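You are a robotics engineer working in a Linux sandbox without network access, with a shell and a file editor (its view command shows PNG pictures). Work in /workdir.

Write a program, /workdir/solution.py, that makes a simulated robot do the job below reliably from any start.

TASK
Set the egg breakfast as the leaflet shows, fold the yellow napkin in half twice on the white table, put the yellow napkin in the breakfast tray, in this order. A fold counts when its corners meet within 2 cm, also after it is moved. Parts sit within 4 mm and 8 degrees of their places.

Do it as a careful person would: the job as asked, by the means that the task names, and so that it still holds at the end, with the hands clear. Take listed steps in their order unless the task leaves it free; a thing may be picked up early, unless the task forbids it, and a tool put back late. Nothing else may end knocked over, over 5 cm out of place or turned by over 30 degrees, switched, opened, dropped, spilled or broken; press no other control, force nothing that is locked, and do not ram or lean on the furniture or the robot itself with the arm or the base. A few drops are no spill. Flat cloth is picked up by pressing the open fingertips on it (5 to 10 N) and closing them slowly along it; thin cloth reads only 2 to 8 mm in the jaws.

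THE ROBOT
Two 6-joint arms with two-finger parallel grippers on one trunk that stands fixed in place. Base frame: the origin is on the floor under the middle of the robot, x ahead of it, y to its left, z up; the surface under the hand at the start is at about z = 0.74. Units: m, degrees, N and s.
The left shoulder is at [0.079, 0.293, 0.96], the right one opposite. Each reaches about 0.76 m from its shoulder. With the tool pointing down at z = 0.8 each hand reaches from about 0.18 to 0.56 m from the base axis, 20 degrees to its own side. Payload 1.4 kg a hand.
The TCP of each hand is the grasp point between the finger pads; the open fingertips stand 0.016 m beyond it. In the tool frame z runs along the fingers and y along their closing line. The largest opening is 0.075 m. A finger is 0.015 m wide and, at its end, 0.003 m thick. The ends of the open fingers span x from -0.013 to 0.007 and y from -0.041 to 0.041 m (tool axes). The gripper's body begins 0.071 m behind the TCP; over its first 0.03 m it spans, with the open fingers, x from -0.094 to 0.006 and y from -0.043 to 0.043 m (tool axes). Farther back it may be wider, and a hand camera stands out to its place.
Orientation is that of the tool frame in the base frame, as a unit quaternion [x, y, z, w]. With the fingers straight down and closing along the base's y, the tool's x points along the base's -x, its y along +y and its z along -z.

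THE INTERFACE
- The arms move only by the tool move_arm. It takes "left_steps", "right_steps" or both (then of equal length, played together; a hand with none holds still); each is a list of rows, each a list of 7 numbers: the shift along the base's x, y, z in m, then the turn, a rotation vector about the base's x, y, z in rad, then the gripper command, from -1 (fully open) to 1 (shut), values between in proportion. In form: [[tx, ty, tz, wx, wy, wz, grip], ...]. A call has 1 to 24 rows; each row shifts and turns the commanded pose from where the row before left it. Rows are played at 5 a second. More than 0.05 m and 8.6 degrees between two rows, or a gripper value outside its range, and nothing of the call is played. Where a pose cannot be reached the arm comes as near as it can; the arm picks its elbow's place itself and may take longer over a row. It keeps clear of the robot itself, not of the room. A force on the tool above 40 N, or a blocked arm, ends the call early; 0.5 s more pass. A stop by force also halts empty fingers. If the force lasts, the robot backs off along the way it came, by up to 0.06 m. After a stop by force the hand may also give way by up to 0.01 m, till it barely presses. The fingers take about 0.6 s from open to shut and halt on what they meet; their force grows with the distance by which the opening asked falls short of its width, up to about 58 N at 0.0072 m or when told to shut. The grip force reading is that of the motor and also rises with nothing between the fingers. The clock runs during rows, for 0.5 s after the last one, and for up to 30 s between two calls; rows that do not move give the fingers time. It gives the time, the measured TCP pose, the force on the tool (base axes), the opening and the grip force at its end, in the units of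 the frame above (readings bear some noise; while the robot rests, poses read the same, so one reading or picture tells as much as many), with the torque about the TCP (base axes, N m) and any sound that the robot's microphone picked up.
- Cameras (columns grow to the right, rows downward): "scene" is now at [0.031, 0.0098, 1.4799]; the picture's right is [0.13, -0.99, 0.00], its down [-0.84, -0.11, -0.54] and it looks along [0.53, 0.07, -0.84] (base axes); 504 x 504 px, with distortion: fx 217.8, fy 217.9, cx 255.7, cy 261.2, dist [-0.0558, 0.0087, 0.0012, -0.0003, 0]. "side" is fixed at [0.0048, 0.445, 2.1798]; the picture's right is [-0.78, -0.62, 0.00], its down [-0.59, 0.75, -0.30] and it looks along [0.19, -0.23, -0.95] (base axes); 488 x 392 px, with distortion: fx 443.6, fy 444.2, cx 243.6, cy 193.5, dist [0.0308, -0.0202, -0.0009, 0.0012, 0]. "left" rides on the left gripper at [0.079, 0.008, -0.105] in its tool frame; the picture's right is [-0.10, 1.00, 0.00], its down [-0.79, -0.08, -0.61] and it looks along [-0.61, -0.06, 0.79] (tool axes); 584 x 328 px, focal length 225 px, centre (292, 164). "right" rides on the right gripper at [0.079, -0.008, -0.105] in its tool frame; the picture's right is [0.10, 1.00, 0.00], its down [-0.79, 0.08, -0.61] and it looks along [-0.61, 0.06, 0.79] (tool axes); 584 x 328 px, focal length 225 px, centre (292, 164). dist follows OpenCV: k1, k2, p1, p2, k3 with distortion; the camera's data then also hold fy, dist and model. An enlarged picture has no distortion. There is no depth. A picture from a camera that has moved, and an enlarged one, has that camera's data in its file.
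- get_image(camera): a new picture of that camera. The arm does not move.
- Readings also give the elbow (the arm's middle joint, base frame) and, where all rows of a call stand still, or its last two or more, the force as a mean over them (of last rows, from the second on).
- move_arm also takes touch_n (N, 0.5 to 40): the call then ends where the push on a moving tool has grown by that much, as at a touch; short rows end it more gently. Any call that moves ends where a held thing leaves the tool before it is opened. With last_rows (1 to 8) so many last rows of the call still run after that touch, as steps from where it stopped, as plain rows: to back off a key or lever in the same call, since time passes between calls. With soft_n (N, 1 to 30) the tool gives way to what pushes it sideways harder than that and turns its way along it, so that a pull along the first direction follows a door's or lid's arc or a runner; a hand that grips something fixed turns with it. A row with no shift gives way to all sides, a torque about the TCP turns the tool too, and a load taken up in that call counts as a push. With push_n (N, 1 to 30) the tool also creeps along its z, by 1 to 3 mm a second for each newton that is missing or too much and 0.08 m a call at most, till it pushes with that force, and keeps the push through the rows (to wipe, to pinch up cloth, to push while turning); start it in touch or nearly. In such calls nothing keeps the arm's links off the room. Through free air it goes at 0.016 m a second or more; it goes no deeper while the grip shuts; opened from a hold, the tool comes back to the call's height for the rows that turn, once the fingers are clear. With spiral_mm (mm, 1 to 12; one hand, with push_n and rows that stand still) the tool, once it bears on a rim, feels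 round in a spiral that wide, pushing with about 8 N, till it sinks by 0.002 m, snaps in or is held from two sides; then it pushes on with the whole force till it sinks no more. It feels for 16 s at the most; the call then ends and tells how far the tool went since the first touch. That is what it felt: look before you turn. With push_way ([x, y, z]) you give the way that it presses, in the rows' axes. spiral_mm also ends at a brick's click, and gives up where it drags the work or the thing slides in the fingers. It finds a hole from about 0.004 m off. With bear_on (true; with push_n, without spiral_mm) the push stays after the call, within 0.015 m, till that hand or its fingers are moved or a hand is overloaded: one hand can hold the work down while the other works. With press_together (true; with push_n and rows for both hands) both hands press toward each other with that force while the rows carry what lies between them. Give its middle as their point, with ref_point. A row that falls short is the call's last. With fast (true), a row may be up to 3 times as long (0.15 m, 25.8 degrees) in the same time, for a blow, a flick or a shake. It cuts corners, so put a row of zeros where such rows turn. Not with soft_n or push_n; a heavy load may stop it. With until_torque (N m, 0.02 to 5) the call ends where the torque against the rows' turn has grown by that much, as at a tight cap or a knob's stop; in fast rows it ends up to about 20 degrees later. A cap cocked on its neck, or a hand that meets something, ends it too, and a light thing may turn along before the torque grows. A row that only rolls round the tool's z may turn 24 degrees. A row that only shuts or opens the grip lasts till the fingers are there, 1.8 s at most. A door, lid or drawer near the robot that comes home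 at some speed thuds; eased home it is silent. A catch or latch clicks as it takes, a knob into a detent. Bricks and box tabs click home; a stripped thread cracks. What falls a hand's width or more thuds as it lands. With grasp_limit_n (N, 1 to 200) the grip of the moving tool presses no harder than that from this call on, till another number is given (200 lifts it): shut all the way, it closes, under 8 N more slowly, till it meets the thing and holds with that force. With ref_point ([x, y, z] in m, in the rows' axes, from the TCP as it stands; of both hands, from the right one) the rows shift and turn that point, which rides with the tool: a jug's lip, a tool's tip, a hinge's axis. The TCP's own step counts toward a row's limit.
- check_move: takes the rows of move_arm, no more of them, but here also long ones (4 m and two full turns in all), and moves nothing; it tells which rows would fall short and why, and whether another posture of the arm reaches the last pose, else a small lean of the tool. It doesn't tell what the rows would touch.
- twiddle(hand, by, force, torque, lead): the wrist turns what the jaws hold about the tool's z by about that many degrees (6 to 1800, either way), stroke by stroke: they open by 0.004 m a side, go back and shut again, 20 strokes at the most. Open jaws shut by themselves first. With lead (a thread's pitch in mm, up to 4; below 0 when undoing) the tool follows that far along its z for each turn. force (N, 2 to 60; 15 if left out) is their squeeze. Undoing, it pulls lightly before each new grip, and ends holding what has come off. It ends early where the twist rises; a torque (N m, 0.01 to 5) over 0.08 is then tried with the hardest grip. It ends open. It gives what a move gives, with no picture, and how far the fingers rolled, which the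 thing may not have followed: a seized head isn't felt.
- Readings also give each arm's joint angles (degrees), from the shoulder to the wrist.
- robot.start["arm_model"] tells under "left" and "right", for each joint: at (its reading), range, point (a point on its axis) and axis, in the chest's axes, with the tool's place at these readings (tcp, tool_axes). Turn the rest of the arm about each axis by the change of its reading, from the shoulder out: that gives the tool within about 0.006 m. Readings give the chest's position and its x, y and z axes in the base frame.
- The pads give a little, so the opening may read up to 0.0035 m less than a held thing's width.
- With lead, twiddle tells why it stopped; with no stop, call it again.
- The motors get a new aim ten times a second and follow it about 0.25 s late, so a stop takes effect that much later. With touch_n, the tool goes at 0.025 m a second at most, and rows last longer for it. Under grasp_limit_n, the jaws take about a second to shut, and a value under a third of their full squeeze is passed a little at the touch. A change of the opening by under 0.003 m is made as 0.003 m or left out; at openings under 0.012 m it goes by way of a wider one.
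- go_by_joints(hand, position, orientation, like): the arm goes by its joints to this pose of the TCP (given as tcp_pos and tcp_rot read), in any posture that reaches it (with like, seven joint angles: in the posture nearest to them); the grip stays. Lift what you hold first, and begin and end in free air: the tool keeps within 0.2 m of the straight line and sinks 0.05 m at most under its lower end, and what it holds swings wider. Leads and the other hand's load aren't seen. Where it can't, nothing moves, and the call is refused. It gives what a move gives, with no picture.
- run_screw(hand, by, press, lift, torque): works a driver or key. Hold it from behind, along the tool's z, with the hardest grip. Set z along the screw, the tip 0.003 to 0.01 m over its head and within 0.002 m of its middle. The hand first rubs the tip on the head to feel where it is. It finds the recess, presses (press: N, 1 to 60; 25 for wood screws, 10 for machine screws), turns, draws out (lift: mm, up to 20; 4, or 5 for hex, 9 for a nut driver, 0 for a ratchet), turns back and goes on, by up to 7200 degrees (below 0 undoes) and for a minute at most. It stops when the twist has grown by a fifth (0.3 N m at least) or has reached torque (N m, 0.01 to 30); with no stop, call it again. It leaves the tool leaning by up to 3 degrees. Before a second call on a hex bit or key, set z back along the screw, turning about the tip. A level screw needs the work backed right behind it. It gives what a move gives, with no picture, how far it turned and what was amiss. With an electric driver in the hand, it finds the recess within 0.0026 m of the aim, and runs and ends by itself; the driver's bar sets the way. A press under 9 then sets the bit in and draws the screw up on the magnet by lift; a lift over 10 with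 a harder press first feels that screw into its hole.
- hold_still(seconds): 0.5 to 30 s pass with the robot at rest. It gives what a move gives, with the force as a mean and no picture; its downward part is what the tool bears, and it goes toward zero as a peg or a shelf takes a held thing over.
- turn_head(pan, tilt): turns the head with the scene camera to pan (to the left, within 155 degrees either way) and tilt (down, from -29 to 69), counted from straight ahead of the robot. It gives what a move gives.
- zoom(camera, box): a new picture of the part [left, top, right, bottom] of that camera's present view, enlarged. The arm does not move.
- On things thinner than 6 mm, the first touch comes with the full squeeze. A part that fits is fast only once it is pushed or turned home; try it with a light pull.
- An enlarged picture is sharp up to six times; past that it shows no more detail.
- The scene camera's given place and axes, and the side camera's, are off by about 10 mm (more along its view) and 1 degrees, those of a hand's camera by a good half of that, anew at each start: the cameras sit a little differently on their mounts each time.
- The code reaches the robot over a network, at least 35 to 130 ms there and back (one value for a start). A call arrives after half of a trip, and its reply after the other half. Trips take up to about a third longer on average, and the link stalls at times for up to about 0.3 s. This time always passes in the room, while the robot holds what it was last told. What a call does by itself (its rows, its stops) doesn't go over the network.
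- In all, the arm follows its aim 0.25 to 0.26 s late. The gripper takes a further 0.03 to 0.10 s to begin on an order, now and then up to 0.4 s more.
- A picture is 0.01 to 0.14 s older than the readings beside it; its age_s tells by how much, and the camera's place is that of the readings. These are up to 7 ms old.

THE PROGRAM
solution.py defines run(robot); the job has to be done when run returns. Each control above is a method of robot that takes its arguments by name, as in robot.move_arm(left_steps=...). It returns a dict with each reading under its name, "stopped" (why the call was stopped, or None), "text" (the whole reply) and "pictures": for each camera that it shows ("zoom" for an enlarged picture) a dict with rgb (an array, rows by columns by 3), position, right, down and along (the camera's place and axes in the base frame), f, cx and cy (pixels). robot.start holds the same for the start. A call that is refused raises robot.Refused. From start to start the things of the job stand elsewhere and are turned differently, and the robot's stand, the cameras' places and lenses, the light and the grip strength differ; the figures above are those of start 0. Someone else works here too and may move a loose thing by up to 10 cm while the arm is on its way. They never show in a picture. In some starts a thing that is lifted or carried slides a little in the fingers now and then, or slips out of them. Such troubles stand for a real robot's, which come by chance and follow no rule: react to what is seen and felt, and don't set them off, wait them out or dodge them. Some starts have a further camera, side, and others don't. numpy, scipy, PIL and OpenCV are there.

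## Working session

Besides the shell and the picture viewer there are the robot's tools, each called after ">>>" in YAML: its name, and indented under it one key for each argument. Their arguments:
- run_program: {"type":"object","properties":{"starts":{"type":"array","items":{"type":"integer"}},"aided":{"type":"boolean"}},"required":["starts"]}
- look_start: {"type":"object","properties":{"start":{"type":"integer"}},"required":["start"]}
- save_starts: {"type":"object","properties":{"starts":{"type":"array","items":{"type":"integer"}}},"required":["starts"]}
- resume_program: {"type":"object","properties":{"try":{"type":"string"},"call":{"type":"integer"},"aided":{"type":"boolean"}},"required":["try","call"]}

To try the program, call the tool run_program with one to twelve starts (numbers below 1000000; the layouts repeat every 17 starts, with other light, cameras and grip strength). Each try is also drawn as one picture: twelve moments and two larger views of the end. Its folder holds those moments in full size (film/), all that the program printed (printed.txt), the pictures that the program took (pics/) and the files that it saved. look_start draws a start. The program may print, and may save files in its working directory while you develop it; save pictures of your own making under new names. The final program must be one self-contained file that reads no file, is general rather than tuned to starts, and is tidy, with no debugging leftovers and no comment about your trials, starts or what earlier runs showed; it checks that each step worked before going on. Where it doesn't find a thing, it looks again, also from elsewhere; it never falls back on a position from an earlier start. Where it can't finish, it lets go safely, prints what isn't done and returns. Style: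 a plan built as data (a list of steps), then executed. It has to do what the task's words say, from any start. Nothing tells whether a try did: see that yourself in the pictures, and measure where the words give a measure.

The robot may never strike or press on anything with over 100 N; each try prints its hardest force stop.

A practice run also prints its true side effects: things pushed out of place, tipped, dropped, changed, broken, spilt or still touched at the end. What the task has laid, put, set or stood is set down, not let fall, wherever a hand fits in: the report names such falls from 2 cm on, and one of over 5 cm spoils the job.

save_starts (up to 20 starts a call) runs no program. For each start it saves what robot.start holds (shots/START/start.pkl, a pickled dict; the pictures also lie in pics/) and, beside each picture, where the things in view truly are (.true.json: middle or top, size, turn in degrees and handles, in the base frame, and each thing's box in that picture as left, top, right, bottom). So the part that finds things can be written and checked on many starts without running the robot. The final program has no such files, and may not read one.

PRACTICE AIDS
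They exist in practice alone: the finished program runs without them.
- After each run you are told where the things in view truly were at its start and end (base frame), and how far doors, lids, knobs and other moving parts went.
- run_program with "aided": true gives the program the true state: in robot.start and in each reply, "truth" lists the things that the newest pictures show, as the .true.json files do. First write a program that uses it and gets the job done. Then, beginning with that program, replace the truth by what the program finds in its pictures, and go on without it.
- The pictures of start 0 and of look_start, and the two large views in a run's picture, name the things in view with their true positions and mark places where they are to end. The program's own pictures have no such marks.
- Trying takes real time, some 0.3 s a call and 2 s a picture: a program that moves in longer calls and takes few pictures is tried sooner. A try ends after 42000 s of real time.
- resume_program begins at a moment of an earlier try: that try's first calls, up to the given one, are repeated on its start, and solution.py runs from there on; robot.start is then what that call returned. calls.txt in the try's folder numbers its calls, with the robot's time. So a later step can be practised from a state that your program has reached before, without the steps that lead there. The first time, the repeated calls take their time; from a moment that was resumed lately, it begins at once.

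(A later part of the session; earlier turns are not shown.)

```bash
cd /workdir && cat src/p3_shapes.py src/x_parts.py src/e23.py
```

```text
# ---------------------------------------------------------------- the shapes of the things

def facing(edges, eye, up=Z):
    """Turns edges of a face round if the camera sees that face from behind."""
    return edges if (eye - edges[0, :3]) @ up > 0 else backwards(edges)


def rectangle(x0, x1, y0, y1, z, step):
    corners = np.array([[x0, y0, z], [x1, y0, z], [x1, y1, z], [x0, y1, z]])
    return [segment(a, b, max(2, int(norm(b - a) / step))) for a, b in zip(corners, np.roll(corners, -1, 0))]


def held_at(point, R, spot):
    """The tool pose with rotation R that has a spot of the tool frame at a point."""
    return pose(point - R @ spot, R)


class Tray:
    """The breakfast tray: y runs towards its row of rings, and z from its underside."""
    HALF, HEIGHT, FLOOR, WALL = np.array([120, 172]) * MM, 22 * MM, 6 * MM, 8 * MM
    RING_Y, RING_TOP, RING_WALL, ROUND, SEAM = 133.8 * MM, 12 * MM, 4 * MM, 2 * MM, 6.6 * MM
    RINGS = [(-84 * MM, 19.7 * MM), (-27 * MM, 16.7 * MM), (27 * MM, 16.7 * MM), (84 * MM, 19.7 * MM)]
    FITTINGS = np.array([[0, 50, 0, 112, 56, 14], [19, 68, 0, 25, 90, 21], [0, 110, 0, 108, 158, 12]]) * MM
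    BLOCKS = np.array([[-111, 111, 49.5, 54.3], [17.6, 26, 68, 89], [-26, -17.6, 68, 89]]) * MM
    BED = np.array([0, -57, 6]) * MM

    def distances(self, points):
        """How far points lie from the tray's walls and fittings, and over its floor."""
        folded = np.c_[np.abs(points[:, 0]), points[:, 1:]]
        out = (np.abs(points[:, :2]) - self.HALF).max(1)
        wall = np.hypot(np.maximum(np.abs(out + self.WALL / 2) - self.WALL / 2, 0), np.maximum(points[:, 2] - self.HEIGHT, 0))
        fittings = outside(folded[:, None], self.FITTINGS[:, :3], self.FITTINGS[:, 3:]).min(1)
        return np.minimum(wall, fittings), np.where(out < 0, points[:, 2] - self.FLOOR, 1)

    def edges(self, eye, f):
        (w, l), outline = self.HALF, []
        for side in rectangle(-w, w, -l, l, 0, 6 * MM):
            out = unit(np.cross(side[0, 3:], Z))
            beyond = (eye - side[0, :3]) @ out
            if beyond < 0:
                grazed = unit((eye[2] - self.HEIGHT) * out - beyond * Z)
                side[:, :3] += self.HEIGHT * Z + self.ROUND * (grazed - out - Z)
            outline.append(side[1:-1])
        tops, feet = [], rectangle(-w + self.WALL, w - self.WALL, -l + self.WALL, l - self.WALL, self.SEAM, 3 * MM)
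        for x, radius in self.RINGS:
            centre = np.array([x, self.RING_Y, self.RING_TOP])
            tops += [circle(centre, radius + self.RING_WALL, 40), backwards(circle(centre, radius, 36))]
        for x0, x1, y0, y1 in self.BLOCKS:
            feet += map(backwards, rectangle(x0, x1, y0, y1, self.SEAM, 3 * MM))
        feet = np.vstack(feet)
        feet = feet[(np.cross(Z, unit(feet[:, 3:])) * unit(eye - feet[:, :3])).sum(1) > 0.2]
        inner = np.vstack(tops + [feet])
        rays = eye - inner[:, :3]
        at_rim = inner[:, :3] + rays * (self.HEIGHT - inner[:, 2:3]) / rays[:, 2:]
        in_sight = (np.abs(at_rim[:, :2]) < self.HALF - self.WALL - MM).all(1)
        resolved = f * self.RING_WALL * rays[:, 2] / (rays ** 2).sum(1) > 2.2
        return [(np.vstack(outline), wood_edge), (inner[in_sight & resolved], lit_edge)]


class Turned:
    """A body of revolution about z, given by the radii and heights (mm) of its profile from the foot up.

    It is gripped at the height `waist`, and its axis is `lie` degrees from upright when it lies.  `colour` tells
    which tints belong to its side between the heights `skin`, and `lines` are circles that show on it.
    """
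    PAD = np.array([0, 0, 8]) * MM

    def __init__(self, profile, waist, lie, colour, skin, lines=()):
        self.r, self.h = np.array(profile, float).T * MM
        self.radius, self.height, self.width = self.r.max(), self.h[-1], 2 * self.r.max()
        self.middle, self.waist = self.height / 2 * Z, waist * MM * Z
        self.lie, self.colour, self.skin, self.lines = lie * DEG, colour, np.linspace(*skin, 4) * MM, lines
        lengths = np.r_[0, np.cumsum(np.hypot(np.diff(self.r), np.diff(self.h)))]
        s = np.linspace(0, lengths[-1], 1 + int(lengths[-1] / (1.5 * MM)))
        r, h = np.interp(s, lengths, self.r), np.interp(s, lengths, self.h)
        self.side = np.c_[r[1:] + r[:-1], h[1:] + h[:-1]] / 2, unit(np.c_[np.diff(h), -np.diff(r)])
        self.surface = np.vstack([circle(h * Z, r, 16)[:, :3] for r, h in zip(np.r_[r[::3], r[-1]], np.r_[h[::3], h[-1]])])

    def core(self, eye):
        """Some points of the side that faces the eye."""
        return np.array([np.interp(h, self.h, self.r) * level(heading(eye) + a) + h * Z
                         for h in self.skin for a in (-0.6, 0, 0.6)])

    def lying(self, turn):
        """Its pose when it lies over the origin with its top towards a heading."""
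        R = rot(turn * Z) @ rot(self.lie * Y)
        return pose(-R @ self.middle * [1, 1, 0] - (self.surface @ R[2]).min() * Z, R)

    def stances(self):
        """The ways it may rest over the origin: upright, or lying with its top to any side."""
        return [pose()] + [self.lying(turn) for turn in np.arange(12) * np.pi / 6]

    def holds(self):
        """Poses of the tool that grips it, in its own frame, each with a cost."""
        tilts = np.array([0, 10, 20, 28, 35, 41, 46, 51, 56, 61, 68, 75, 82, 90, 100, 115, 130, -55, -70, -90]) * DEG
        return [(held_at(self.waist, pointing(0, tilt), self.PAD), min(abs(tilt - 0.5) / 0.3, 2) ** 2) for tilt in tilts]

    def tips(self):
        """The motions by which it may be tipped when it is let go upright, each with a cost."""
        return [(nudge(np.r_[0, 0, 0, tip * DEG * Y], self.r[0] * X), (tip / 7) ** 2) for tip in (0, 10, 19)]

    def turns(self, T, loosely):
        """The poses that are as good as T, or if it is put down loosely nearly so, each with a cost."""
        axis = T[:3, 2]
        R = rot(heading(axis) * Z) @ rot(np.arccos(np.clip(axis[2], -1, 1)) * Y)
        tips = self.tips() if loosely and axis[2] > 0.8 else [(pose(), 0)]
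        return [(pose(T[:3, 3], R @ rot(spin * DEG * Z)) @ tip, cost) for tip, cost in tips for spin in range(0, 360, 12)]

    def miss(self, T, goal):
        """The shift and the turn about the foot that take it from T to a pose as good as the goal."""
        return goal[:3, 3] - T[:3, 3], between(T[:3, 2], goal[:3, 2])

    def distance(self, points):
        """Roughly how far the points lie outside the body."""
        z = points[..., 2]
        out = np.hypot(points[..., 0], points[..., 1]) - np.interp(z, self.h, self.r)
        over = np.maximum(-z, z - self.height)
        return np.where((out > 0) & (over > 0), np.hypot(out, over), np.maximum(out, over))

    def clear(self, edges, eye, steps):
        rays = unit(edges[:, :3] - eye)
        return self.distance(edges[:, None, :3] + steps[:, None] * rays[:, None]).min(1) > -0.12 * MM

    def outline(self, eye):
        (r, h), (nr, nh) = self.side[0].T, self.side[1].T
        cosine = (r - nh * (eye[2] - h) / np.maximum(nr, 1e-3)) / max(np.hypot(eye[0], eye[1]), 1e-6)
        r, h, nr, nh, cosine = (v[np.abs(cosine) < 1] for v in (r, h, nr, nh, cosine))
        found = [facing(circle(h * Z, r, 60), eye) for r, h in zip(self.r, self.h) if r > 0.45 * self.radius]
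        for sign in (-1, 1):
            angle = heading(eye) + sign * np.arccos(cosine)
            out = np.c_[np.cos(angle), np.sin(angle), 0 * angle]
            points = out * r[:, None] + h[:, None] * Z
            found.append(np.c_[points, 1.5 * MM * unit(np.cross(eye - points, out * nr[:, None] + nh[:, None] * Z))])
        found = np.vstack(found)
        steps = np.array([0.7, 1.5, 3, 6, 10, 15, 21, 28, 36]) * MM
        return found[self.clear(found, eye, np.r_[-steps, steps])]

    def edges(self, eye, f):
        sets = [(self.outline(eye), any_edge)]
        for r, h in self.lines:
            line = circle(h * MM * Z, r * MM, 48)
            sets.append((line[self.clear(line, eye, -np.array([1, 3, 8, 20]) * MM)], any_edge))
        return sets


class Egg(Turned):
    """In a cup it turns about the point BALL."""
    PAD, BALL = np.array([1, 0, 10]) * MM, 21.5 * MM * Z

    def __init__(self, colour):
        a = np.linspace(-np.pi / 2, np.pi / 2, 61)
        r = np.cos(a) * (1 - 0.112 * np.sin(a) + 0.072 * np.sin(a) ** 3)
        super().__init__(np.c_[21.6 * r / r.max(), 29.05 * (1 + np.sin(a))], 26, 88, colour, (26, 52))

    def tips(self):
        """It stays tipped in a cup, and is then gripped again."""
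        return [(nudge(np.r_[0, 0, 0, tip * DEG * Y], self.BALL), tip and 25 + tip / 2) for tip in (0, 12, 25, 38)]

    def outline(self, eye):
        """Points spread evenly round the outline, found as the hull of the surface seen from the eye."""
        view = unit(eye - self.middle)
        across = unit(np.cross(view, Z + 1e-3 * X))
        angles = np.arange(64) * np.pi / 32
        ways = np.cos(angles)[:, None] * across + np.sin(angles)[:, None] * np.cross(view, across)
        normals = unit(ways + view * self.radius / norm(eye - self.middle))
        level = np.hypot(normals[:, 0], normals[:, 1])
        k = (level[:, None] * self.r + normals[:, 2:] * self.h).argmax(1)
        points = np.c_[unit(normals[:, :2]) * self.r[k, None], self.h[k]]
        return np.c_[points, 2.3 * MM * unit(np.cross(eye - points, normals))]


class Spoon:
    """The egg spoon: x runs from its middle towards the bowl, and z from the handle's underside."""
    END, NECK, HALF, ROUND = -56.5 * MM, 24.4 * MM, np.array([0, 5.05, 2.15]) * MM, 1.5 * MM
    BOWL, BOWL_HALF = np.array([40.9, 0, 5.7]) * MM, np.array([15.6, 11.7, 1]) * MM
    width, radius, middle, waist = 10 * MM, 12 * MM, 2.5 * MM * Z, 2.5 * MM * Z

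    def __init__(self, colour):
        self.colour = colour
        self.rim = circle(np.zeros(3), 1, 40) * np.tile(self.BOWL_HALF, 2) + np.r_[self.BOWL, 0, 0, 0]
        self.surface = np.vstack([self.rim[::4, :3]] + [box(x, x + 20 * MM, -5 * MM, 5 * MM, 0, 5 * MM)
                                                        for x in (self.END, -10 * MM)])

    def core(self, eye):
        return np.array([[x, 0, 5] for x in (-48, -32, -16, 0, 16, 34, 46)]) * MM

    def lying(self, turn):
        return pose(rotation=rot(turn * Z))

    def stances(self):
        return [self.lying(turn) for turn in np.arange(72) * 5 * DEG]

    def holds(self):
        return [(held_at(self.waist, pointing(yaw, tilt * DEG), np.array([1, 0, depth]) * MM), (tilt / 25) ** 2 + cost)
                for yaw in (0, np.pi) for tilt in (-24, -12, 0, 12, 24) for depth, cost in ((11.5, 0), (14, 6))]

    def turns(self, T, loosely):
        """It may be set down rolled about its handle, as it then settles flat."""
        rolls, scale = ([0, -12, 12, -19, 19, -25, 25, -31, 31, -37, 37], 11) if loosely else ([0, -12, 12], 2)
        return [(T @ nudge(np.r_[0, 0, 0, roll * DEG * X], self.waist), (roll / scale) ** 2) for roll in rolls]

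    def miss(self, T, goal):
        return apply(goal, self.waist) - apply(T, self.waist), between(T[:3, 0], goal[:3, 0])

    def distance(self, points):
        return np.minimum(outside(points, [self.END, -self.HALF[1], 0], [self.NECK, self.HALF[1], 2 * self.HALF[2]]),
                          outside(points, self.BOWL * X - self.BOWL_HALF, self.BOWL + self.BOWL_HALF))

    def edges(self, eye, f):
        found = [self.rim[(self.rim[:, 0] > self.NECK + 5 * MM)]]
        for way in (X, -X):
            out = unit(np.cross(way, eye - self.middle))
            at = self.middle + np.sign(out) * (self.HALF - self.ROUND) * [0, 1, 1] + self.ROUND * out
            ends = [at + (self.END + 2 * MM) * X, at + (self.NECK - 2 * MM) * X]
            found.append(segment(*ends[::int(way[0])], 32))
        top = self.END * X + (self.middle + np.sign(eye[0] - self.END) * (self.HALF - 0.5 * MM) * Z)
        found.append(segment(top + 3 * MM * Y, top - 3 * MM * Y, 4))
        return [(np.vstack(found), golden_edge)]


class Backdrop:
    """The leaning wall behind which the leaflet stands."""

    def distance(self, points):
        return 0.2 * points[..., 2] - points[..., 0]


class Sunk:
    """A shape of which only the part above a height can be seen."""

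    def __init__(self, shape, depth):
        self.shape, self.depth = shape, depth
        self.middle, self.core, self.colour = shape.middle, shape.core, shape.colour

    def edges(self, eye, f):
        return [(edges[edges[:, 2] > self.depth], detector) for edges, detector in self.shape.edges(eye, f)]


TRAY = Tray()
CUP = Turned([(19.1, 0), (19.1, 6.5), (8.5, 10.5), (8.5, 15.8), (15.2, 21.4), (22.4, 31.3), (23.6, 40.5), (22.8, 41.5)],
             36, 84, is_blue, (14, 38), [(19.8, 41.5)])
SALT, PEPPER = (Turned([(r - 0.1, 0), (r, 0.2), (r, 48.4), (12, 54.7)], 36, 90, colour, (10, 36), [(r, 42.2), (12, 54.7)])
                for r, colour in ((15.85, is_pale), (15.7, is_dark)))
BROWN_EGG, WHITE_EGG = Egg(is_brown), Egg(is_ivory)
SPOON = Spoon(is_golden)


class Fingers:
    """The outline of the fingers as the hand's own camera sees it, in the tool frame."""
    BACK = np.array([[6, 2.66, 15.5], [5.4, 7.58, -9.8], [5.6, 22.03, -45]]) * MM
    HULL = np.array([[7, 0, 16], [7, 3, 16], [-5, 0, 16], [-13, 0, 8], [-42, 0, -20], [7, 7.6, -10]]) * MM
    ROOT = np.array([[7, 0, -10], [7, 7.6, -10], [-32, 0, -10], [7, 23, -45], [7, 25, -70], [7, -40, -70],
                     [-94, 0, -60], [-94, 23, -70], [-42, 0, -20]]) * MM

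    def __init__(self, gap):
        self.gap = gap

    def both(self, points):
        return [(points + self.gap / 2 * Y) * [1, side, 1] for side in (-1, 1)]

    def edges(self, eye, f):
        found = []
        for side, (tip, knee, root) in zip((-1, 1), self.both(self.BACK)):
            end = np.array([6 * MM, side * (self.gap / 2 + 1.5 * MM), 16 * MM])
            edges = np.vstack([segment(root, knee, 18)[3:-1], segment(knee, tip, 10)[1:-1],
                               segment(end + side * 0.5 * MM * Y, end - side * 0.5 * MM * Y, 3)])
            found.append(edges if side > 0 else backwards(edges))
        return [(np.vstack(found), dark_edge)]

def ring(k): return Seat(pose([TRAY.RINGS[k][0],TRAY.RING_Y,6*MM]),Seat.RING,7*MM)
def bowl(k): return Seat(pose([TRAY.RINGS[k][0],TRAY.RING_Y,31.7*MM]),Seat.BOWL,19*MM)
def job(egg=14):
    return [Part('egg cup',CUP,30,ring(0)),Part('egg cup',CUP,30,ring(3)),Part('salt shaker',SALT,30,ring(1)),Part('pepper shaker',PEPPER,30,ring(2)),
      Part('brown boiled egg',BROWN_EGG,egg,bowl(0)),Part('white boiled egg',WHITE_EGG,egg,bowl(3)),Part('wooden egg spoon',SPOON,25,Seat(pose([0,.0788,.016]),Seat.SLOT))]
def nearest_truth(robot,part):
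    return min(robot.truth[part.name],key=lambda t:norm(np.array(t['centre'])-part.middle))
def tilt_of(T): return np.arccos(np.clip(T[2,2],-1,1))/DEG
def versus(robot,c,part):
    """estimate and truth in the tray frame"""
    if part.pose is None: return 'none'
    t=nearest_truth(robot,part); tr=apply(inv(true_pose(robot.truth['breakfast tray'][0])),t['centre']); es=apply(inv(c.belief.tray),part.middle)
    return f"err{mm(es-tr).tolist()} tilt {tilt_of(part.pose):.0f}/{t['tilt']}"
def in_seat(robot,part):
    goal=apply(true_pose(robot.truth['breakfast tray'][0])@part.seat.pose,part.shape.middle); t=min(robot.truth[part.name],key=lambda t:norm(np.array(t['centre'])-goal))
    return mm((np.array(t['centre'])-goal)@true_pose(robot.truth['breakfast tray'][0])[:3,:3]).tolist(),t['tilt'],round(wrap((t['yaw']-robot.truth['breakfast tray'][0]['yaw'])*DEG)/DEG)
def spy(robot,c,S):
    robot.data=[]; look=c.belief.look; R=c.body.right; S.fits=[]; S.label=''
    def keep(*k):
        p=look(*k); robot.data.append(dict(call=len(robot.log)-1,label=S.label,camera=p.pose,tool=R.pose,gap=R.gap,tray=c.belief.tray,parts=[(q.name,q.pose,q.placed) for q in S.parts],truth=dict(robot.truth),hand=bool(k) and k[0] is not None,load0=R.load and R.load.pose,anchor=S.anchor,
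          arms={a.side:(a.pose,a.gap) for a in c.body.arms},side=k[0].side if k and k[0] is not None else 'scene')); return p
    c.belief.look=keep; g=globals(); lk=g['likelier']
    def lk1(f,a,b):
        def f1(x): r=f(x); S.fits.append(r); return r
        S.fits=[]; r=lk(f1,a,b); S.fits=S.fits[-2:] if len(S.fits)<=2 else [S.fits[0],S.fits[-1]]; return r
    seek0=g['seek']
    def seek1(*a,**k):
        f=seek0(*a,**k)
        if S.label.startswith(('inspect','check')): S.fits.append(f)
        return f
    g['seek']=seek1; g['likelier']=lk1; see=c.belief.see_tray
    def see1(*a): S.trayfit=see(*a); return S.trayfit
    c.belief.see_tray=see1
    def wrap_(name):
        f=getattr(S,name)
        def h(part,*a,**k):
            S.fits=[]; S.trayfit=None; S.label=name+' '+part.name; n=len(robot.data)
            try: return f(part,*a,**k)
            finally:
                if len(robot.data)>n: robot.data[-1].update(result=part.pose,load=R.load and R.load.pose,part=part.name,fit=S.fits[-1].pose if S.fits else None,traypose=S.trayfit and S.trayfit.pose,after=c.belief.tray)
                more=''
                if name=='sight' and part.pose is not None and R.load:
                    sh,tu=part.shape.miss(part.pose,c.belief.tray@part.seat.pose); more=f'off{mm(-sh@c.belief.tray[:3,:3]).tolist()} {norm(tu)/DEG:.0f}d held{mm(apply(R.load.pose,part.shape.waist)).tolist()} true{in_seat(robot,part)[0]}'+(' IN' if a else '')
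                if name=='follow' and part.pose is not None: more=f'tool{mm(apply(inv(R.pose),apply(part.pose,part.shape.waist))).tolist()}'
                robot.say(' ',name,[round(x.support,2) for x in S.fits],'T%.2f'%S.trayfit.support if S.trayfit else '',versus(robot,c,part),more)
        setattr(S,name,h)
    for n in ('inspect','follow','sight','check'): wrap_(n)
    def note(name):
        f=getattr(S,name)
        def h(part,*a,**k):
            if name=='attempt':
                if time.time()-robot.t0>getattr(robot.__dict__.get('cap'),'real',1e9): raise KeyboardInterrupt
                robot.say('==',part.name)
            try: r=f(part,*a,**k)
            except Trouble as e:
                if name in ('attempt',): robot.say('TROUBLE',e,in_seat(robot,part))
                raise
            if name=='pick': robot.say('picked gap',mm(R.gap),'tilt',round(tilt_of(R.pose@pose(rotation=rot(np.pi*X)))),'q',(R.q/DEG).round().astype(int).tolist(),'place q',(R.joints(r[0])/DEG).round().astype(int).tolist(),'' if r[1] else 'VIA')
            elif name=='attempt': robot.say('RESULT',part.name,part.sits,*in_seat(robot,part),'tray',robot.truth['breakfast tray'][0]['centre'][:2])
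            return r
        setattr(S,name,h)
    for n in ('pick','attempt'): note(n)
    survey0=S.survey
    def survey():
        S.label='survey'; survey0()
        robot.say('survey',len(S.views),[None if p.pose is None else 'S' if p.sits else (int(1e3*norm(np.array(nearest_truth(robot,p)['centre'])-p.middle)),int(tilt_of(p.pose))) for p in S.parts])
    S.survey=survey
def true_part(t,shape): return held_at(np.array(t['centre']),rot(t['yaw']*DEG*Z)@rot(t['tilt']*DEG*Y),shape.middle)
VIEWS=[(0,10,0,.42),(35,10,-15,.38),(-30,25,10,.34)]
@recorded
def run(robot):
    c=Cell(robot); L,R=c.body.arms; S=Setter(c,job()); spy(robot,c,S); b=c.belief; robot.cap=36*60
    c.park(L,R); c.find_tray(); T=true_pose(robot.truth['breakfast tray'][0]); robot.say('tray',mm(motion(b.tray@inv(T),T[:3,3])))
    S.survey()
    robot.say('calib',c.calibrate(R,VIEWS),'tray',mm(motion(b.tray@inv(T),T[:3,3])))
    S.survey()
    try:
        for part in S.parts:
            try: S.set(part)
            except Trouble as e: robot.say('FAILED',e)
    except KeyboardInterrupt: pass
    robot.say('END',[in_seat(robot,p)[:2] for p in S.parts])
```

```bash
cd /workdir && cat src/p4_robot.py src/p7_cell.py; cat tmp/pw.py tmp/pv.py tmp/lp.sh
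```

```text
# ---------------------------------------------------------------- the robot

OPEN = 75 * MM
TIP = 16 * MM * Z


class Arm:
    """One arm's kinematics and readings, and the aim that its soft joints need to reach a pose."""
    UPPER, FORE, WRIST, HAND = 0.264, np.array([0.245, 0, 0.06]), 0.074, np.array([0.044, 0, 0.1664])
    FLANGE = np.array([[0, 0, 1.0], [0, 1, 0], [-1, 0, 0]])
    LOW, HIGH = np.radians([[-140, -85, 24, -86, -86, -115], [140, 114, 165, 86, 86, 115]])
    FRICTION = np.radians([0.3, 0.85, 0.6, 0.5, 0.35, 0.4])
    STIFFNESS = np.array([80, 80, 80, 10, 10, 10])
    SHELL = MM * np.array([[-44, 0, -125, 38], [86, -8, -114, 17], [60, -8, -110, 8], [35, -8, -105, 8]] +
                          [[x, y, -91, 20] for x in (-12, -44, -76) for y in (-36, 0, 36)])
    FINGER = MM * np.array([[5, 1.5, 14, 2], [-3, 1.5, 14, 2], [4, 3, 3, 3.5], [-12, 3, 4, 3.5], [2, 4, -10, 5],
                            [-12, 4, -10, 5], [-26, 4, -10, 5], [-1, 8, -26, 8], [-22, 8, -26, 8], [-42, 7, -27, 7],
                            [-5, 12, -48, 12], [-32, 12, -48, 12], [-62, 11, -49, 11], [-80, 11, -62, 11]])
    BACKLASH = np.radians([0.18, 0, 0, 0.05, 0.07, 0.1])

    def __init__(self, side, start):
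        self.side, self.sign = side, 1 if side == 'left' else -1
        self.base = np.array(start['chest position']) + [0.06, 0.3 * self.sign, 0]
        self.errors = np.zeros(15)
        self.read(start)
        self.aim, self.goal, self.way, self.opening = self.forward(self.q), self.q, np.zeros(6), OPEN
        self.push, self.load = np.zeros(3), None
        self.lag = np.c_[np.zeros(6), self.FRICTION]
        self.doubt = np.array([np.diag([f, f / 4]) ** 2 for f in self.FRICTION])
        self.mount = inv(self.aim) @ Picture.placed(start['pictures'][side])

    def read(self, reply):
        turn = Rotation.from_quat(reply[self.side + '_tcp_rot']).as_matrix()
        self.q = self.inverse(pose(reply[self.side + '_tcp_pos'], turn))
        self.gap = reply[self.side + '_finger_gap']
        self.force = np.array(reply[self.side + '_wrist_force'])

    def links(self, q):
        """The places of the elbow, of the wrist's two joints and of its motor, and the tool's pose."""
        plane = rot(q[0] * Z)
        elbow = self.base + plane @ (0.02 * X + self.UPPER * rot(q[1] * Y) @ Z)
        knuckle = elbow + plane @ rot((q[1] + q[2] - np.pi / 2) * Y) @ self.FORE
        hand = plane @ rot((q[1] + q[2] + q[3] - np.pi / 2) * Y)
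        wrist = knuckle + self.WRIST * hand[:, 0]
        R = hand @ rot(q[4] * Z) @ rot(q[5] * X) @ self.FLANGE
        return elbow, knuckle, wrist, wrist + 0.065 * hand[:, 2], pose(wrist + R @ self.HAND, R)

    def forward(self, q):
        return self.links(q)[-1]

    def spheres(self, T, opening):
        """Centres and radii of spheres that make up the arm with its tool at T, the fingers last."""
        elbow, knuckle, wrist, motor, _ = self.links(self.inverse(T))
        shares = np.linspace(0, 1, 7)[:, None]
        crook = elbow + 0.3 * rot(0.5 * unit(np.cross(knuckle - elbow, elbow - self.base))) @ (knuckle - elbow)
        links = np.vstack([self.base + shares * (elbow - self.base), crook + shares * (knuckle - crook), wrist, motor])
        radii = np.array([60, 45, 40, 40, 40, 48, 55, 52, 46, 40, 40, 40, 42, 44, 42, 44]) * MM
        hand = np.vstack([self.SHELL * [1, -self.sign, 1, 1]] +
                         [(self.FINGER + [0, opening / 2, 0, 0]) * [1, side, 1, 1] for side in (-1, 1)])
        return np.vstack([links, apply(T, hand[:, :3])]), np.r_[radii, hand[:, 3]]

    def guard(self, T):
        """How far the arm stays from the room that the robot keeps free round its deck, mast and shoulder."""
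        centres, radii = self.spheres(T, OPEN)
        radii[[13, 17]] += 10 * MM
        radii[-2 * len(self.FINGER):] += 12 * MM
        centres, radii = centres[9:], radii[9:]
        deck = outside(centres, [-1, -0.427, 0.788], [0.16, 0.427, 0.848])
        mast = np.hypot(centres[:, 0] + 0.038, centres[:, 1]) - 0.02
        shoulder = np.linalg.norm(np.maximum(centres - self.base, [-1, -1, 0]), axis=1) - 0.056
        return float((np.min([deck, mast, shoulder], axis=0) - radii).min())

    def inverse(self, T):
        """The joint angles for a pose; beyond the arm's reach the elbow is under its limit."""
        wrist = apply(T, -self.HAND) - self.base
        swing = heading(wrist)
        M = rot(-swing * Z) @ T[:3, :3] @ self.FLANGE.T
        pitch = np.arctan2(-M[2, 0], M[0, 0])
        out = np.hypot(wrist[0], wrist[1]) - 0.02 - self.WRIST * np.cos(pitch)
        up = wrist[2] + self.WRIST * np.sin(pitch)
        fore = norm(self.FORE)
        cosine = (out ** 2 + up ** 2 - self.UPPER ** 2 - fore ** 2) / (2 * self.UPPER * fore)
        bend = np.arccos(max(cosine, -1)) if cosine < 1 else -np.sqrt(2 * cosine - 2)
        shoulder = np.arctan2(out, up) - np.arctan2(fore * np.sin(bend), self.UPPER + fore * np.cos(bend))
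        elbow = bend + np.arctan2(self.FORE[2], self.FORE[0])
        return np.array([swing, shoulder, elbow, wrap(pitch + np.pi / 2 - shoulder - elbow),
                         np.arcsin(np.clip(M[1, 0], -1, 1)), np.arctan2(-M[1, 2], M[1, 1])])

    def slip(self, q, errors):
        """How far the links stand from the motors' angles: by a fixed offset and by their weight."""
        upper, fore, hand = np.sin(q[1]), np.sin(q[1] + q[2] - 0.24), np.sin(q[1] + q[2] + q[3])
        return errors[:6] + np.r_[0, errors[6:9] * [upper + 0.6 * fore, fore + 0.4 * hand, hand], 0, 0]

    def true(self, q, errors):
        """Where the tool truly is at these motor angles, given the errors of the joints and the base."""
        return nudge(errors[9:], self.base) @ self.forward(q + self.slip(q, errors) - self.way * self.BACKLASH)

    @property
    def pose(self):
        return self.true(self.q, self.errors)

    @property
    def target(self):
        """The true pose that the tool was last sent to."""
        return self.true(self.goal, self.errors)

    def joints(self, T):
        """The motor angles that bring the tool truly to a pose."""
        q = self.inverse(inv(nudge(self.errors[9:], self.base)) @ T)
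        return q - self.slip(q - self.errors[:6], self.errors) + self.way * self.BACKLASH

    def margin(self, T):
        """How far the joints stay from their limits at a pose; below zero it is out of reach."""
        q = self.joints(T)
        return float(np.minimum(q - self.LOW, self.HIGH - q).min())

    def slack(self, T):
        """How much farther out than a pose the arm could reach."""
        q = self.joints(T)
        fore, offset = norm(self.FORE), np.arctan2(self.FORE[2], self.FORE[0])
        most, now = (np.sqrt(self.UPPER ** 2 + fore ** 2 + 2 * self.UPPER * fore * np.cos(elbow - offset))
                     for elbow in (self.LOW[2], q[2]))
        return most - now

    def line(self, T, speed=0.12, start=None):
        """Poses, one for each row, that ease along the straight line to T."""
        start = self.target if start is None else start
        step = motion(T @ inv(start), start[:3, 3])
        return [blend(start, T, s) for s in eased(max(norm(step[:3]), 0.25 * norm(step[3:])), speed)]

    def sweep(self, T, speed=0.18, rise=0.0, start=None):
        """Poses that ease to T by an even turn of all joints, with the shoulder raised on the way."""
        start = self.target if start is None else start
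        a, b = self.inverse(start), self.inverse(T)
        length = max(norm(T[:3, 3] - start[:3, 3]), np.abs((b - a) * [0.45, 0.4, 0.35, 0.25, 0.25, 0.25]).max())
        return [self.forward(a + s * (b - a) - rise * (1 - (2 * s - 1) ** 4) * np.eye(6)[1])
                for s in eased(length + 0.6 * rise, speed)]

    def aim_at(self, T, push=None):
        """The pose to command: each joint is aimed past its goal by as much as it trails."""
        push = self.push if push is None else push
        step = self.joints(T) - self.goal
        self.way = np.where(np.abs(step) > 0.04 * DEG, np.sign(step), self.way)
        self.goal = np.where(np.abs(step) > 0.04 * DEG, self.joints(T), self.goal)
        return self.forward(self.goal + self.lag[:, 0] + self.way * self.lag[:, 1] + self.give(self.goal, push))

    def give(self, q, push):
        """How far the joints give way when the fingertips exert a push."""
        if not push.any():
            return np.zeros(6)
        tips = np.array([apply(self.forward(q + step), TIP) for step in 1e-5 * np.eye(7, 6)])
        return (tips[:6] - tips[6]) / 1e-5 @ push / self.STIFFNESS

    def learn(self, before):
        """Updates the joints' lags after a free move from the angles `before`."""
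        trailing = self.inverse(self.aim) - self.q
        travel = norm(self.q - before)
        for j, way in enumerate(self.way):
            self.doubt[j] += np.diag([0.3, 0.15]) ** 2 * self.FRICTION[j] ** 2 * (0.05 + min(travel, 1))
            h = np.array([1, way])
            noise = 0.06 * DEG if way else self.FRICTION[j]
            gain = self.doubt[j] @ h / (h @ self.doubt[j] @ h + noise ** 2)
            self.lag[j] += gain * (trailing[j] - h @ self.lag[j])
            self.doubt[j] -= np.outer(gain, h @ self.doubt[j])
        self.lag[:, 1] = np.clip(self.lag[:, 1], 0.3 * self.FRICTION, 2.5 * self.FRICTION)

    def lose_track(self):
        """Guesses the command after the robot has changed it by itself."""
        self.goal = self.q
        self.aim = self.forward(self.q + self.way * self.lag[:, 1])
        self.lag[:, 0] = 0
        self.doubt[:, 0, 0] += (2 * self.FRICTION) ** 2


def eased(length, speed):
    """The shares of a way that are done after each row, with a soft start and end."""
    n = max(1, int(np.ceil(5 * length / speed + min(2.0, length / (3 * MM)) - 1)))
    rates = np.minimum(np.minimum(np.arange(n) + 1, n - np.arange(n)), 2.5)
    return np.cumsum(rates) / rates.sum()


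def grip_command(opening):
    return float(np.clip(1 - 2 * opening / OPEN, -1, 1))


class Body:
    """Both arms and the cameras."""

    def __init__(self, robot):
        self.robot = robot
        self.left, self.right = self.arms = [Arm(side, robot.start) for side in ('left', 'right')]
        self.lenses = dict(robot.start['pictures'])

    def call(self, control, **arguments):
        reply = getattr(self.robot, control)(**arguments)
        for arm in self.arms:
            arm.read(reply)
        return reply

    def play(self, aims, openings=None, **options):
        """Commands the aims, a list of poses for each arm, row by row.  Returns the last reply."""
        rows = {arm: [] for arm in aims}
        for k in range(max(map(len, aims.values()))):
            steps = {}
            for arm, path in aims.items():
                aim = path[min(k, len(path) - 1)]
                steps[arm], arm.aim = motion(aim @ inv(arm.aim), arm.aim[:3, 3]), aim
                if openings and arm in openings:
                    arm.opening = openings[arm][min(k, len(openings[arm]) - 1)]
            parts = 1 + int(max(max(norm(s[:3]) / 0.049, norm(s[3:]) / (8.4 * DEG)) for s in steps.values()))
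            for arm, step in steps.items():
                rows[arm] += [[*(step / parts).tolist(), grip_command(arm.opening)]] * parts
        count = len(next(iter(rows.values())))
        size = int(np.ceil(count / np.ceil(count / 24)))
        for k in range(0, count, size):
            reply = self.call('move_arm', **{arm.side + '_steps': r[k:k + size] for arm, r in rows.items()}, **options)
            short = "robot's body" in reply['text']
            if reply['stopped'] or short:
                break
        if reply['stopped'] or short:
            for arm in aims:
                arm.lose_track()
        if short:
            raise Trouble('an arm came too near the robot itself')
        return reply

    def move(self, paths, openings=None, rest=0, free=True, pushes=None, **options):
        """Takes the tools along true poses, with a push for each row if given.

        Only a move through free air teaches the joints' lags.
        """
        before = {arm: arm.q for arm in paths}
        for arm, path in paths.items():
            if arm.margin(path[-1]) < -1.5 * DEG:
                raise Trouble(f'the {arm.side} arm cannot reach there')
        aims = {arm: [arm.aim_at(T, None if pushes is None else pushes[min(k, len(pushes) - 1)])
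                      for k, T in enumerate(path + path[-1:] * rest)] for arm, path in paths.items()}
        reply = self.play(aims, openings, **options)
        if reply['stopped'] and free:
            raise Trouble('a move was stopped: ' + str(reply['stopped']))
        for arm in paths:
            if free:
                arm.learn(before[arm])
        return reply

    def settle(self, targets, within=0.6 * MM, tries=4):
        """Corrects the tools until they rest at their targets."""
        for _ in range(tries):
            off = {arm: T for arm, T in targets.items() if norm(arm.pose[:3, 3] - T[:3, 3]) > within}
            if not off:
                break
            for arm in off:
                arm.goal = arm.q
            self.move({arm: [T] for arm, T in off.items()}, rest=1)

    def adjust(self, arm, T, speed=0.05, **options):
        """Takes a tool from where it has come to rest to a pose nearby."""
        arm.goal = arm.q
        return self.move({arm: arm.line(T, speed)}, rest=1, **options)

    def grip(self, arm, opening, rows=1, **options):
        """Changes the opening evenly over so many rows."""
        openings = np.linspace(min(arm.opening, OPEN), opening, rows + 1)[1:]
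        return self.play({arm: [arm.aim] * rows}, {arm: openings}, **options)

    def picture(self, camera, box=None):
        """The camera's whole picture, or an enlarged part of it."""
        if box is None:
            return Picture(self.robot.get_image(camera=camera)['pictures'][camera])
        return Picture(self.robot.zoom(camera=camera, box=[int(round(v)) for v in box])['pictures']['zoom'])

    def turn_head(self, pan, tilt):
        self.call('turn_head', pan=pan, tilt=tilt)
        self.lenses['scene'] = self.robot.get_image(camera='scene')['pictures']['scene']

# ---------------------------------------------------------------- the work cell

SAFE = TABLE + 0.14


class Thing:
    """A shape at a pose."""

    def __init__(self, shape, T):
        self.shape, self.pose = shape, T

    @property
    def middle(self):
        return apply(self.pose, self.shape.middle)

    @property
    def surface(self):
        return apply(self.pose, self.shape.surface)

    def distance(self, points):
        return self.shape.distance(apply(inv(self.pose), points))


class Cell:
    """The robot together with what it knows of itself and of the tray."""

    def __init__(self, robot):
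        self.body = Body(robot)
        self.belief = Belief(self.body)
        self.backdrop, self.white = Thing(Backdrop(), None), None
        self.things = [self.backdrop]
        self.near, self.left = 0.0, 1.0

    def clearance(self, arm, T, opening, without=(), touching=False, loaded=True):
        """How far an arm with its tool at T stays from the table, the tray and the things.

        With `loaded`, what the hand holds counts too.  With `touching`, the fingers may touch the table and the tray's floor.
        """
        centres, radii = arm.spheres(T, opening)
        if arm.load and loaded:
            points = apply(T, arm.load.surface[::2])
            centres, radii = np.vstack([points, centres]), np.r_[np.zeros(len(points)), radii]
        wall, floor = TRAY.distances(apply(inv(self.belief.tray), centres))
        floor = np.minimum(floor, outside(centres, [self.near, -2, 0], [2, self.left, TABLE]))
        if touching:
            floor[-2 * len(arm.FINGER):] = 1
        gaps = [wall, floor] + [thing.distance(centres) for thing in self.things
                                if thing.pose is not None and thing not in without]
        return float((np.min(gaps, axis=0) - radii).min())

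    def apart(self, poses, opening=OPEN):
        """How far the arms stay from each other; one with no pose given stays where it is."""
        (a, ra), (b, rb) = (arm.spheres(poses[arm] if arm in poses else arm.target, opening) for arm in self.body.arms)
        return float((np.linalg.norm(a[:, None] - b, axis=2) - ra[:, None] - rb).min())

    def travel(self, targets, openings=None, speed=0.18):
        """Swings tools to their targets, as high as it takes to pass all else."""
        paths = {}
        for arm, T in targets.items():
            if arm.margin(T) < 0:
                raise Trouble(f'the {arm.side} arm cannot reach there')

            def room(P):
                return min(self.clearance(arm, P, OPEN), arm.guard(P), self.apart({arm: P}))

            wanted = min(30 * MM, room(arm.target) - MM, room(T) - MM)
            options = [arm.sweep(T, speed, rise * DEG) for rise in (0, 6, 13, 22, 35)]
            paths[arm] = max(options, key=lambda path: min(wanted, *map(room, path)))
        return self.body.move(paths, openings and {arm: [opening] for arm, opening in openings.items()}, rest=1)

    def park(self, *arms):
        """Swings arms to the sides, out of the scene camera's view of the table."""
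        rests = {arm: np.radians([72 * arm.sign, 14, 82, 80, 0, 0]) for arm in arms}
        away = {arm: arm.forward(q) for arm, q in rests.items() if np.abs(arm.q - q).max() > 10 * DEG}
        if away:
            self.travel(away, speed=0.22)

    def find_tray(self):
        """Finds the tray anywhere on the table, with the head turned if need be."""
        belief = self.belief
        for pan in (None, 0, -25, 25):
            if pan is not None:
                self.body.turn_head(pan, 57)
            whole = belief.look(None, box(0.22, 0.72, -0.6, 0.45))
            self.white, guess = whole.white(), tray_guess(whole)
            if guess is None:
                continue
            picture = self.tray_picture(guess)
            guess = Fit(TRAY, [picture], guess, spread(10 * MM, np.array([0.5, 0.5, 4]) * DEG), 12 * MM).pose
            both = [Fit(TRAY, [picture], guess @ pose(rotation=rot(turn * Z)), spread(2 * MM, DEG), 3 * MM)
                    for turn in (0, np.pi)]
            belief.put_tray(max(both, key=lambda fit: fit.support).pose, 20 * MM)
            if belief.see_tray(None, [picture], 8 * MM):
                self.backdrop.pose = pose(belief.tray[:3, 3] + (TRAY.HALF[1] + 5 * MM) * X)
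                return
        raise Trouble('the breakfast tray is not to be seen')

    def tray_picture(self, T):
        return self.belief.look(None, apply(T, box(-0.145, 0.145, -0.2, 0.2, 0, 0.02)))

    def tray_view(self, arm, turn, tilt, lean, distance):
        """A reachable pose, clear of the table, from which the hand's camera has the tray in view."""
        centre = self.belief.tray[:3, 3]
        outward = unit((centre - arm.base) * [1, 1, 0])
        R = pointing(heading(outward) + turn * DEG, tilt * DEG, lean * DEG)
        position = centre - R @ (arm.mount[:3, 3] + distance * unit([-0.35, 0, 1]))
        position[2] = max(position[2], SAFE)
        for back in np.arange(0, 0.4, 0.02):
            T = pose(position - back * outward, R)
            if arm.margin(T) > 4 * DEG:
                return T
        return None

    def calibrate(self, arm, views):
        body, belief, good = self.body, self.belief, 0
        for view in views:
            T = self.tray_view(arm, *view)
            if T is None:
                continue
            self.travel({arm: T})
            picture = belief.look(arm)
            belief.see_fingers(arm, picture)
            fit = belief.see_tray(arm, [picture], 40 * MM if good == 0 else 15 * MM)
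            good += fit is not None
        return good
# view in-hand pictures with anchor (green), result (red), blocked (dim): pw.py cols scale RUNDIR:call...
import sys; sys.path.insert(0,'/workdir/tmp'); sys.path.insert(0,'/workdir/src')
from pv import *
def fingers(p,e):
    fg=Fingers(e['gap'])
    for q in fg.both(fg.HULL)+fg.both(fg.ROOT): p.block(apply(e['tool'],q),4*p.f/225)
if __name__=='__main__':
    ims=[]; runs={}
    for a in sys.argv[4:]:
        s,c=a.split(':'); r=runs.setdefault(s,None) or Run(f'runs/{sys.argv[1]}_start{s}'); runs[s]=r
        e=r.by[min(r.by,key=lambda k:abs(k-int(c)))]; p=r.pic(e); im=p.rgb.copy()
        if e['hand']: fingers(p,e); im[p.blocked>0]=im[p.blocked>0]*.6+[0,0,60]
        if e.get('part'):
            if e['load0'] is not None: im=dots(p,SH[e['part']],e['tool']@e['anchor'],1,(0,255,0),im)
            if e.get('traypose') is not None:
                p.pose=e['after']@inv(e['traypose'])@p.pose; im=dots(p,TRAY,e['after'],1,(0,255,255),im)
            if e['result'] is not None: im=dots(p,SH[e['part']],e['result'],1,(255,0,0),im)
        cv2.putText(im,f"{s} {e['call']} {e['label'][:12]}",(3,14),0,.5,(0,255,0),1); ims.append(im)
    grid(ims,int(sys.argv[2]),scale=float(sys.argv[3]))
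# view in-hand pictures of a parts run: pv.py RUNDIR cols scale call...
import sys; sys.path.insert(0,'/workdir/src')
from off import *
SH={'egg cup':CUP,'salt shaker':SALT,'pepper shaker':PEPPER,'brown boiled egg':BROWN_EGG,'white boiled egg':WHITE_EGG,'wooden egg spoon':SPOON}
class Run:
    def __init__(s,d):
        s.R=Replay(d); s.data=pickle.load(open(d+'/data.pkl','rb')); s.by={e['call']:e for e in s.data}
    def pic(s,e):
        p=Picture(next(iter(s.R.reply(e['call'])['pictures'].values()))); p.pose=e['camera']; return p
if __name__=='__main__':
    r=Run(sys.argv[1]); ims=[]
    for c in map(int,sys.argv[4:]):
        e=r.by[min(r.by,key=lambda k:abs(k-c))]; p=r.pic(e); im=p.rgb.copy()
        if e.get('result') is not None: im=dots(p,SH[e['part']],e['result'],1,(255,0,0),im)
        cv2.putText(im,f"{e['call']} {e['label'][:12]}",(3,14),0,.5,(0,255,0),1); ims.append(im)
    grid(ims,int(sys.argv[2]),scale=float(sys.argv[3]))
#!/bin/bash
# lp.sh RUN start from to
awk -v a=$3 -v b=$4 '{n=substr($1,2)+0} n>=a&&n<=b' runs/$1_start$2/log.txt | sed 's/^\[\([0-9]*\) t=\([0-9]*\) r=[0-9]*\]/\1 \2/; s/, /,/g; s/  */ /g' | grep -v "^[0-9]* [0-9]* survey" | cut -c1-${W:-190}
```

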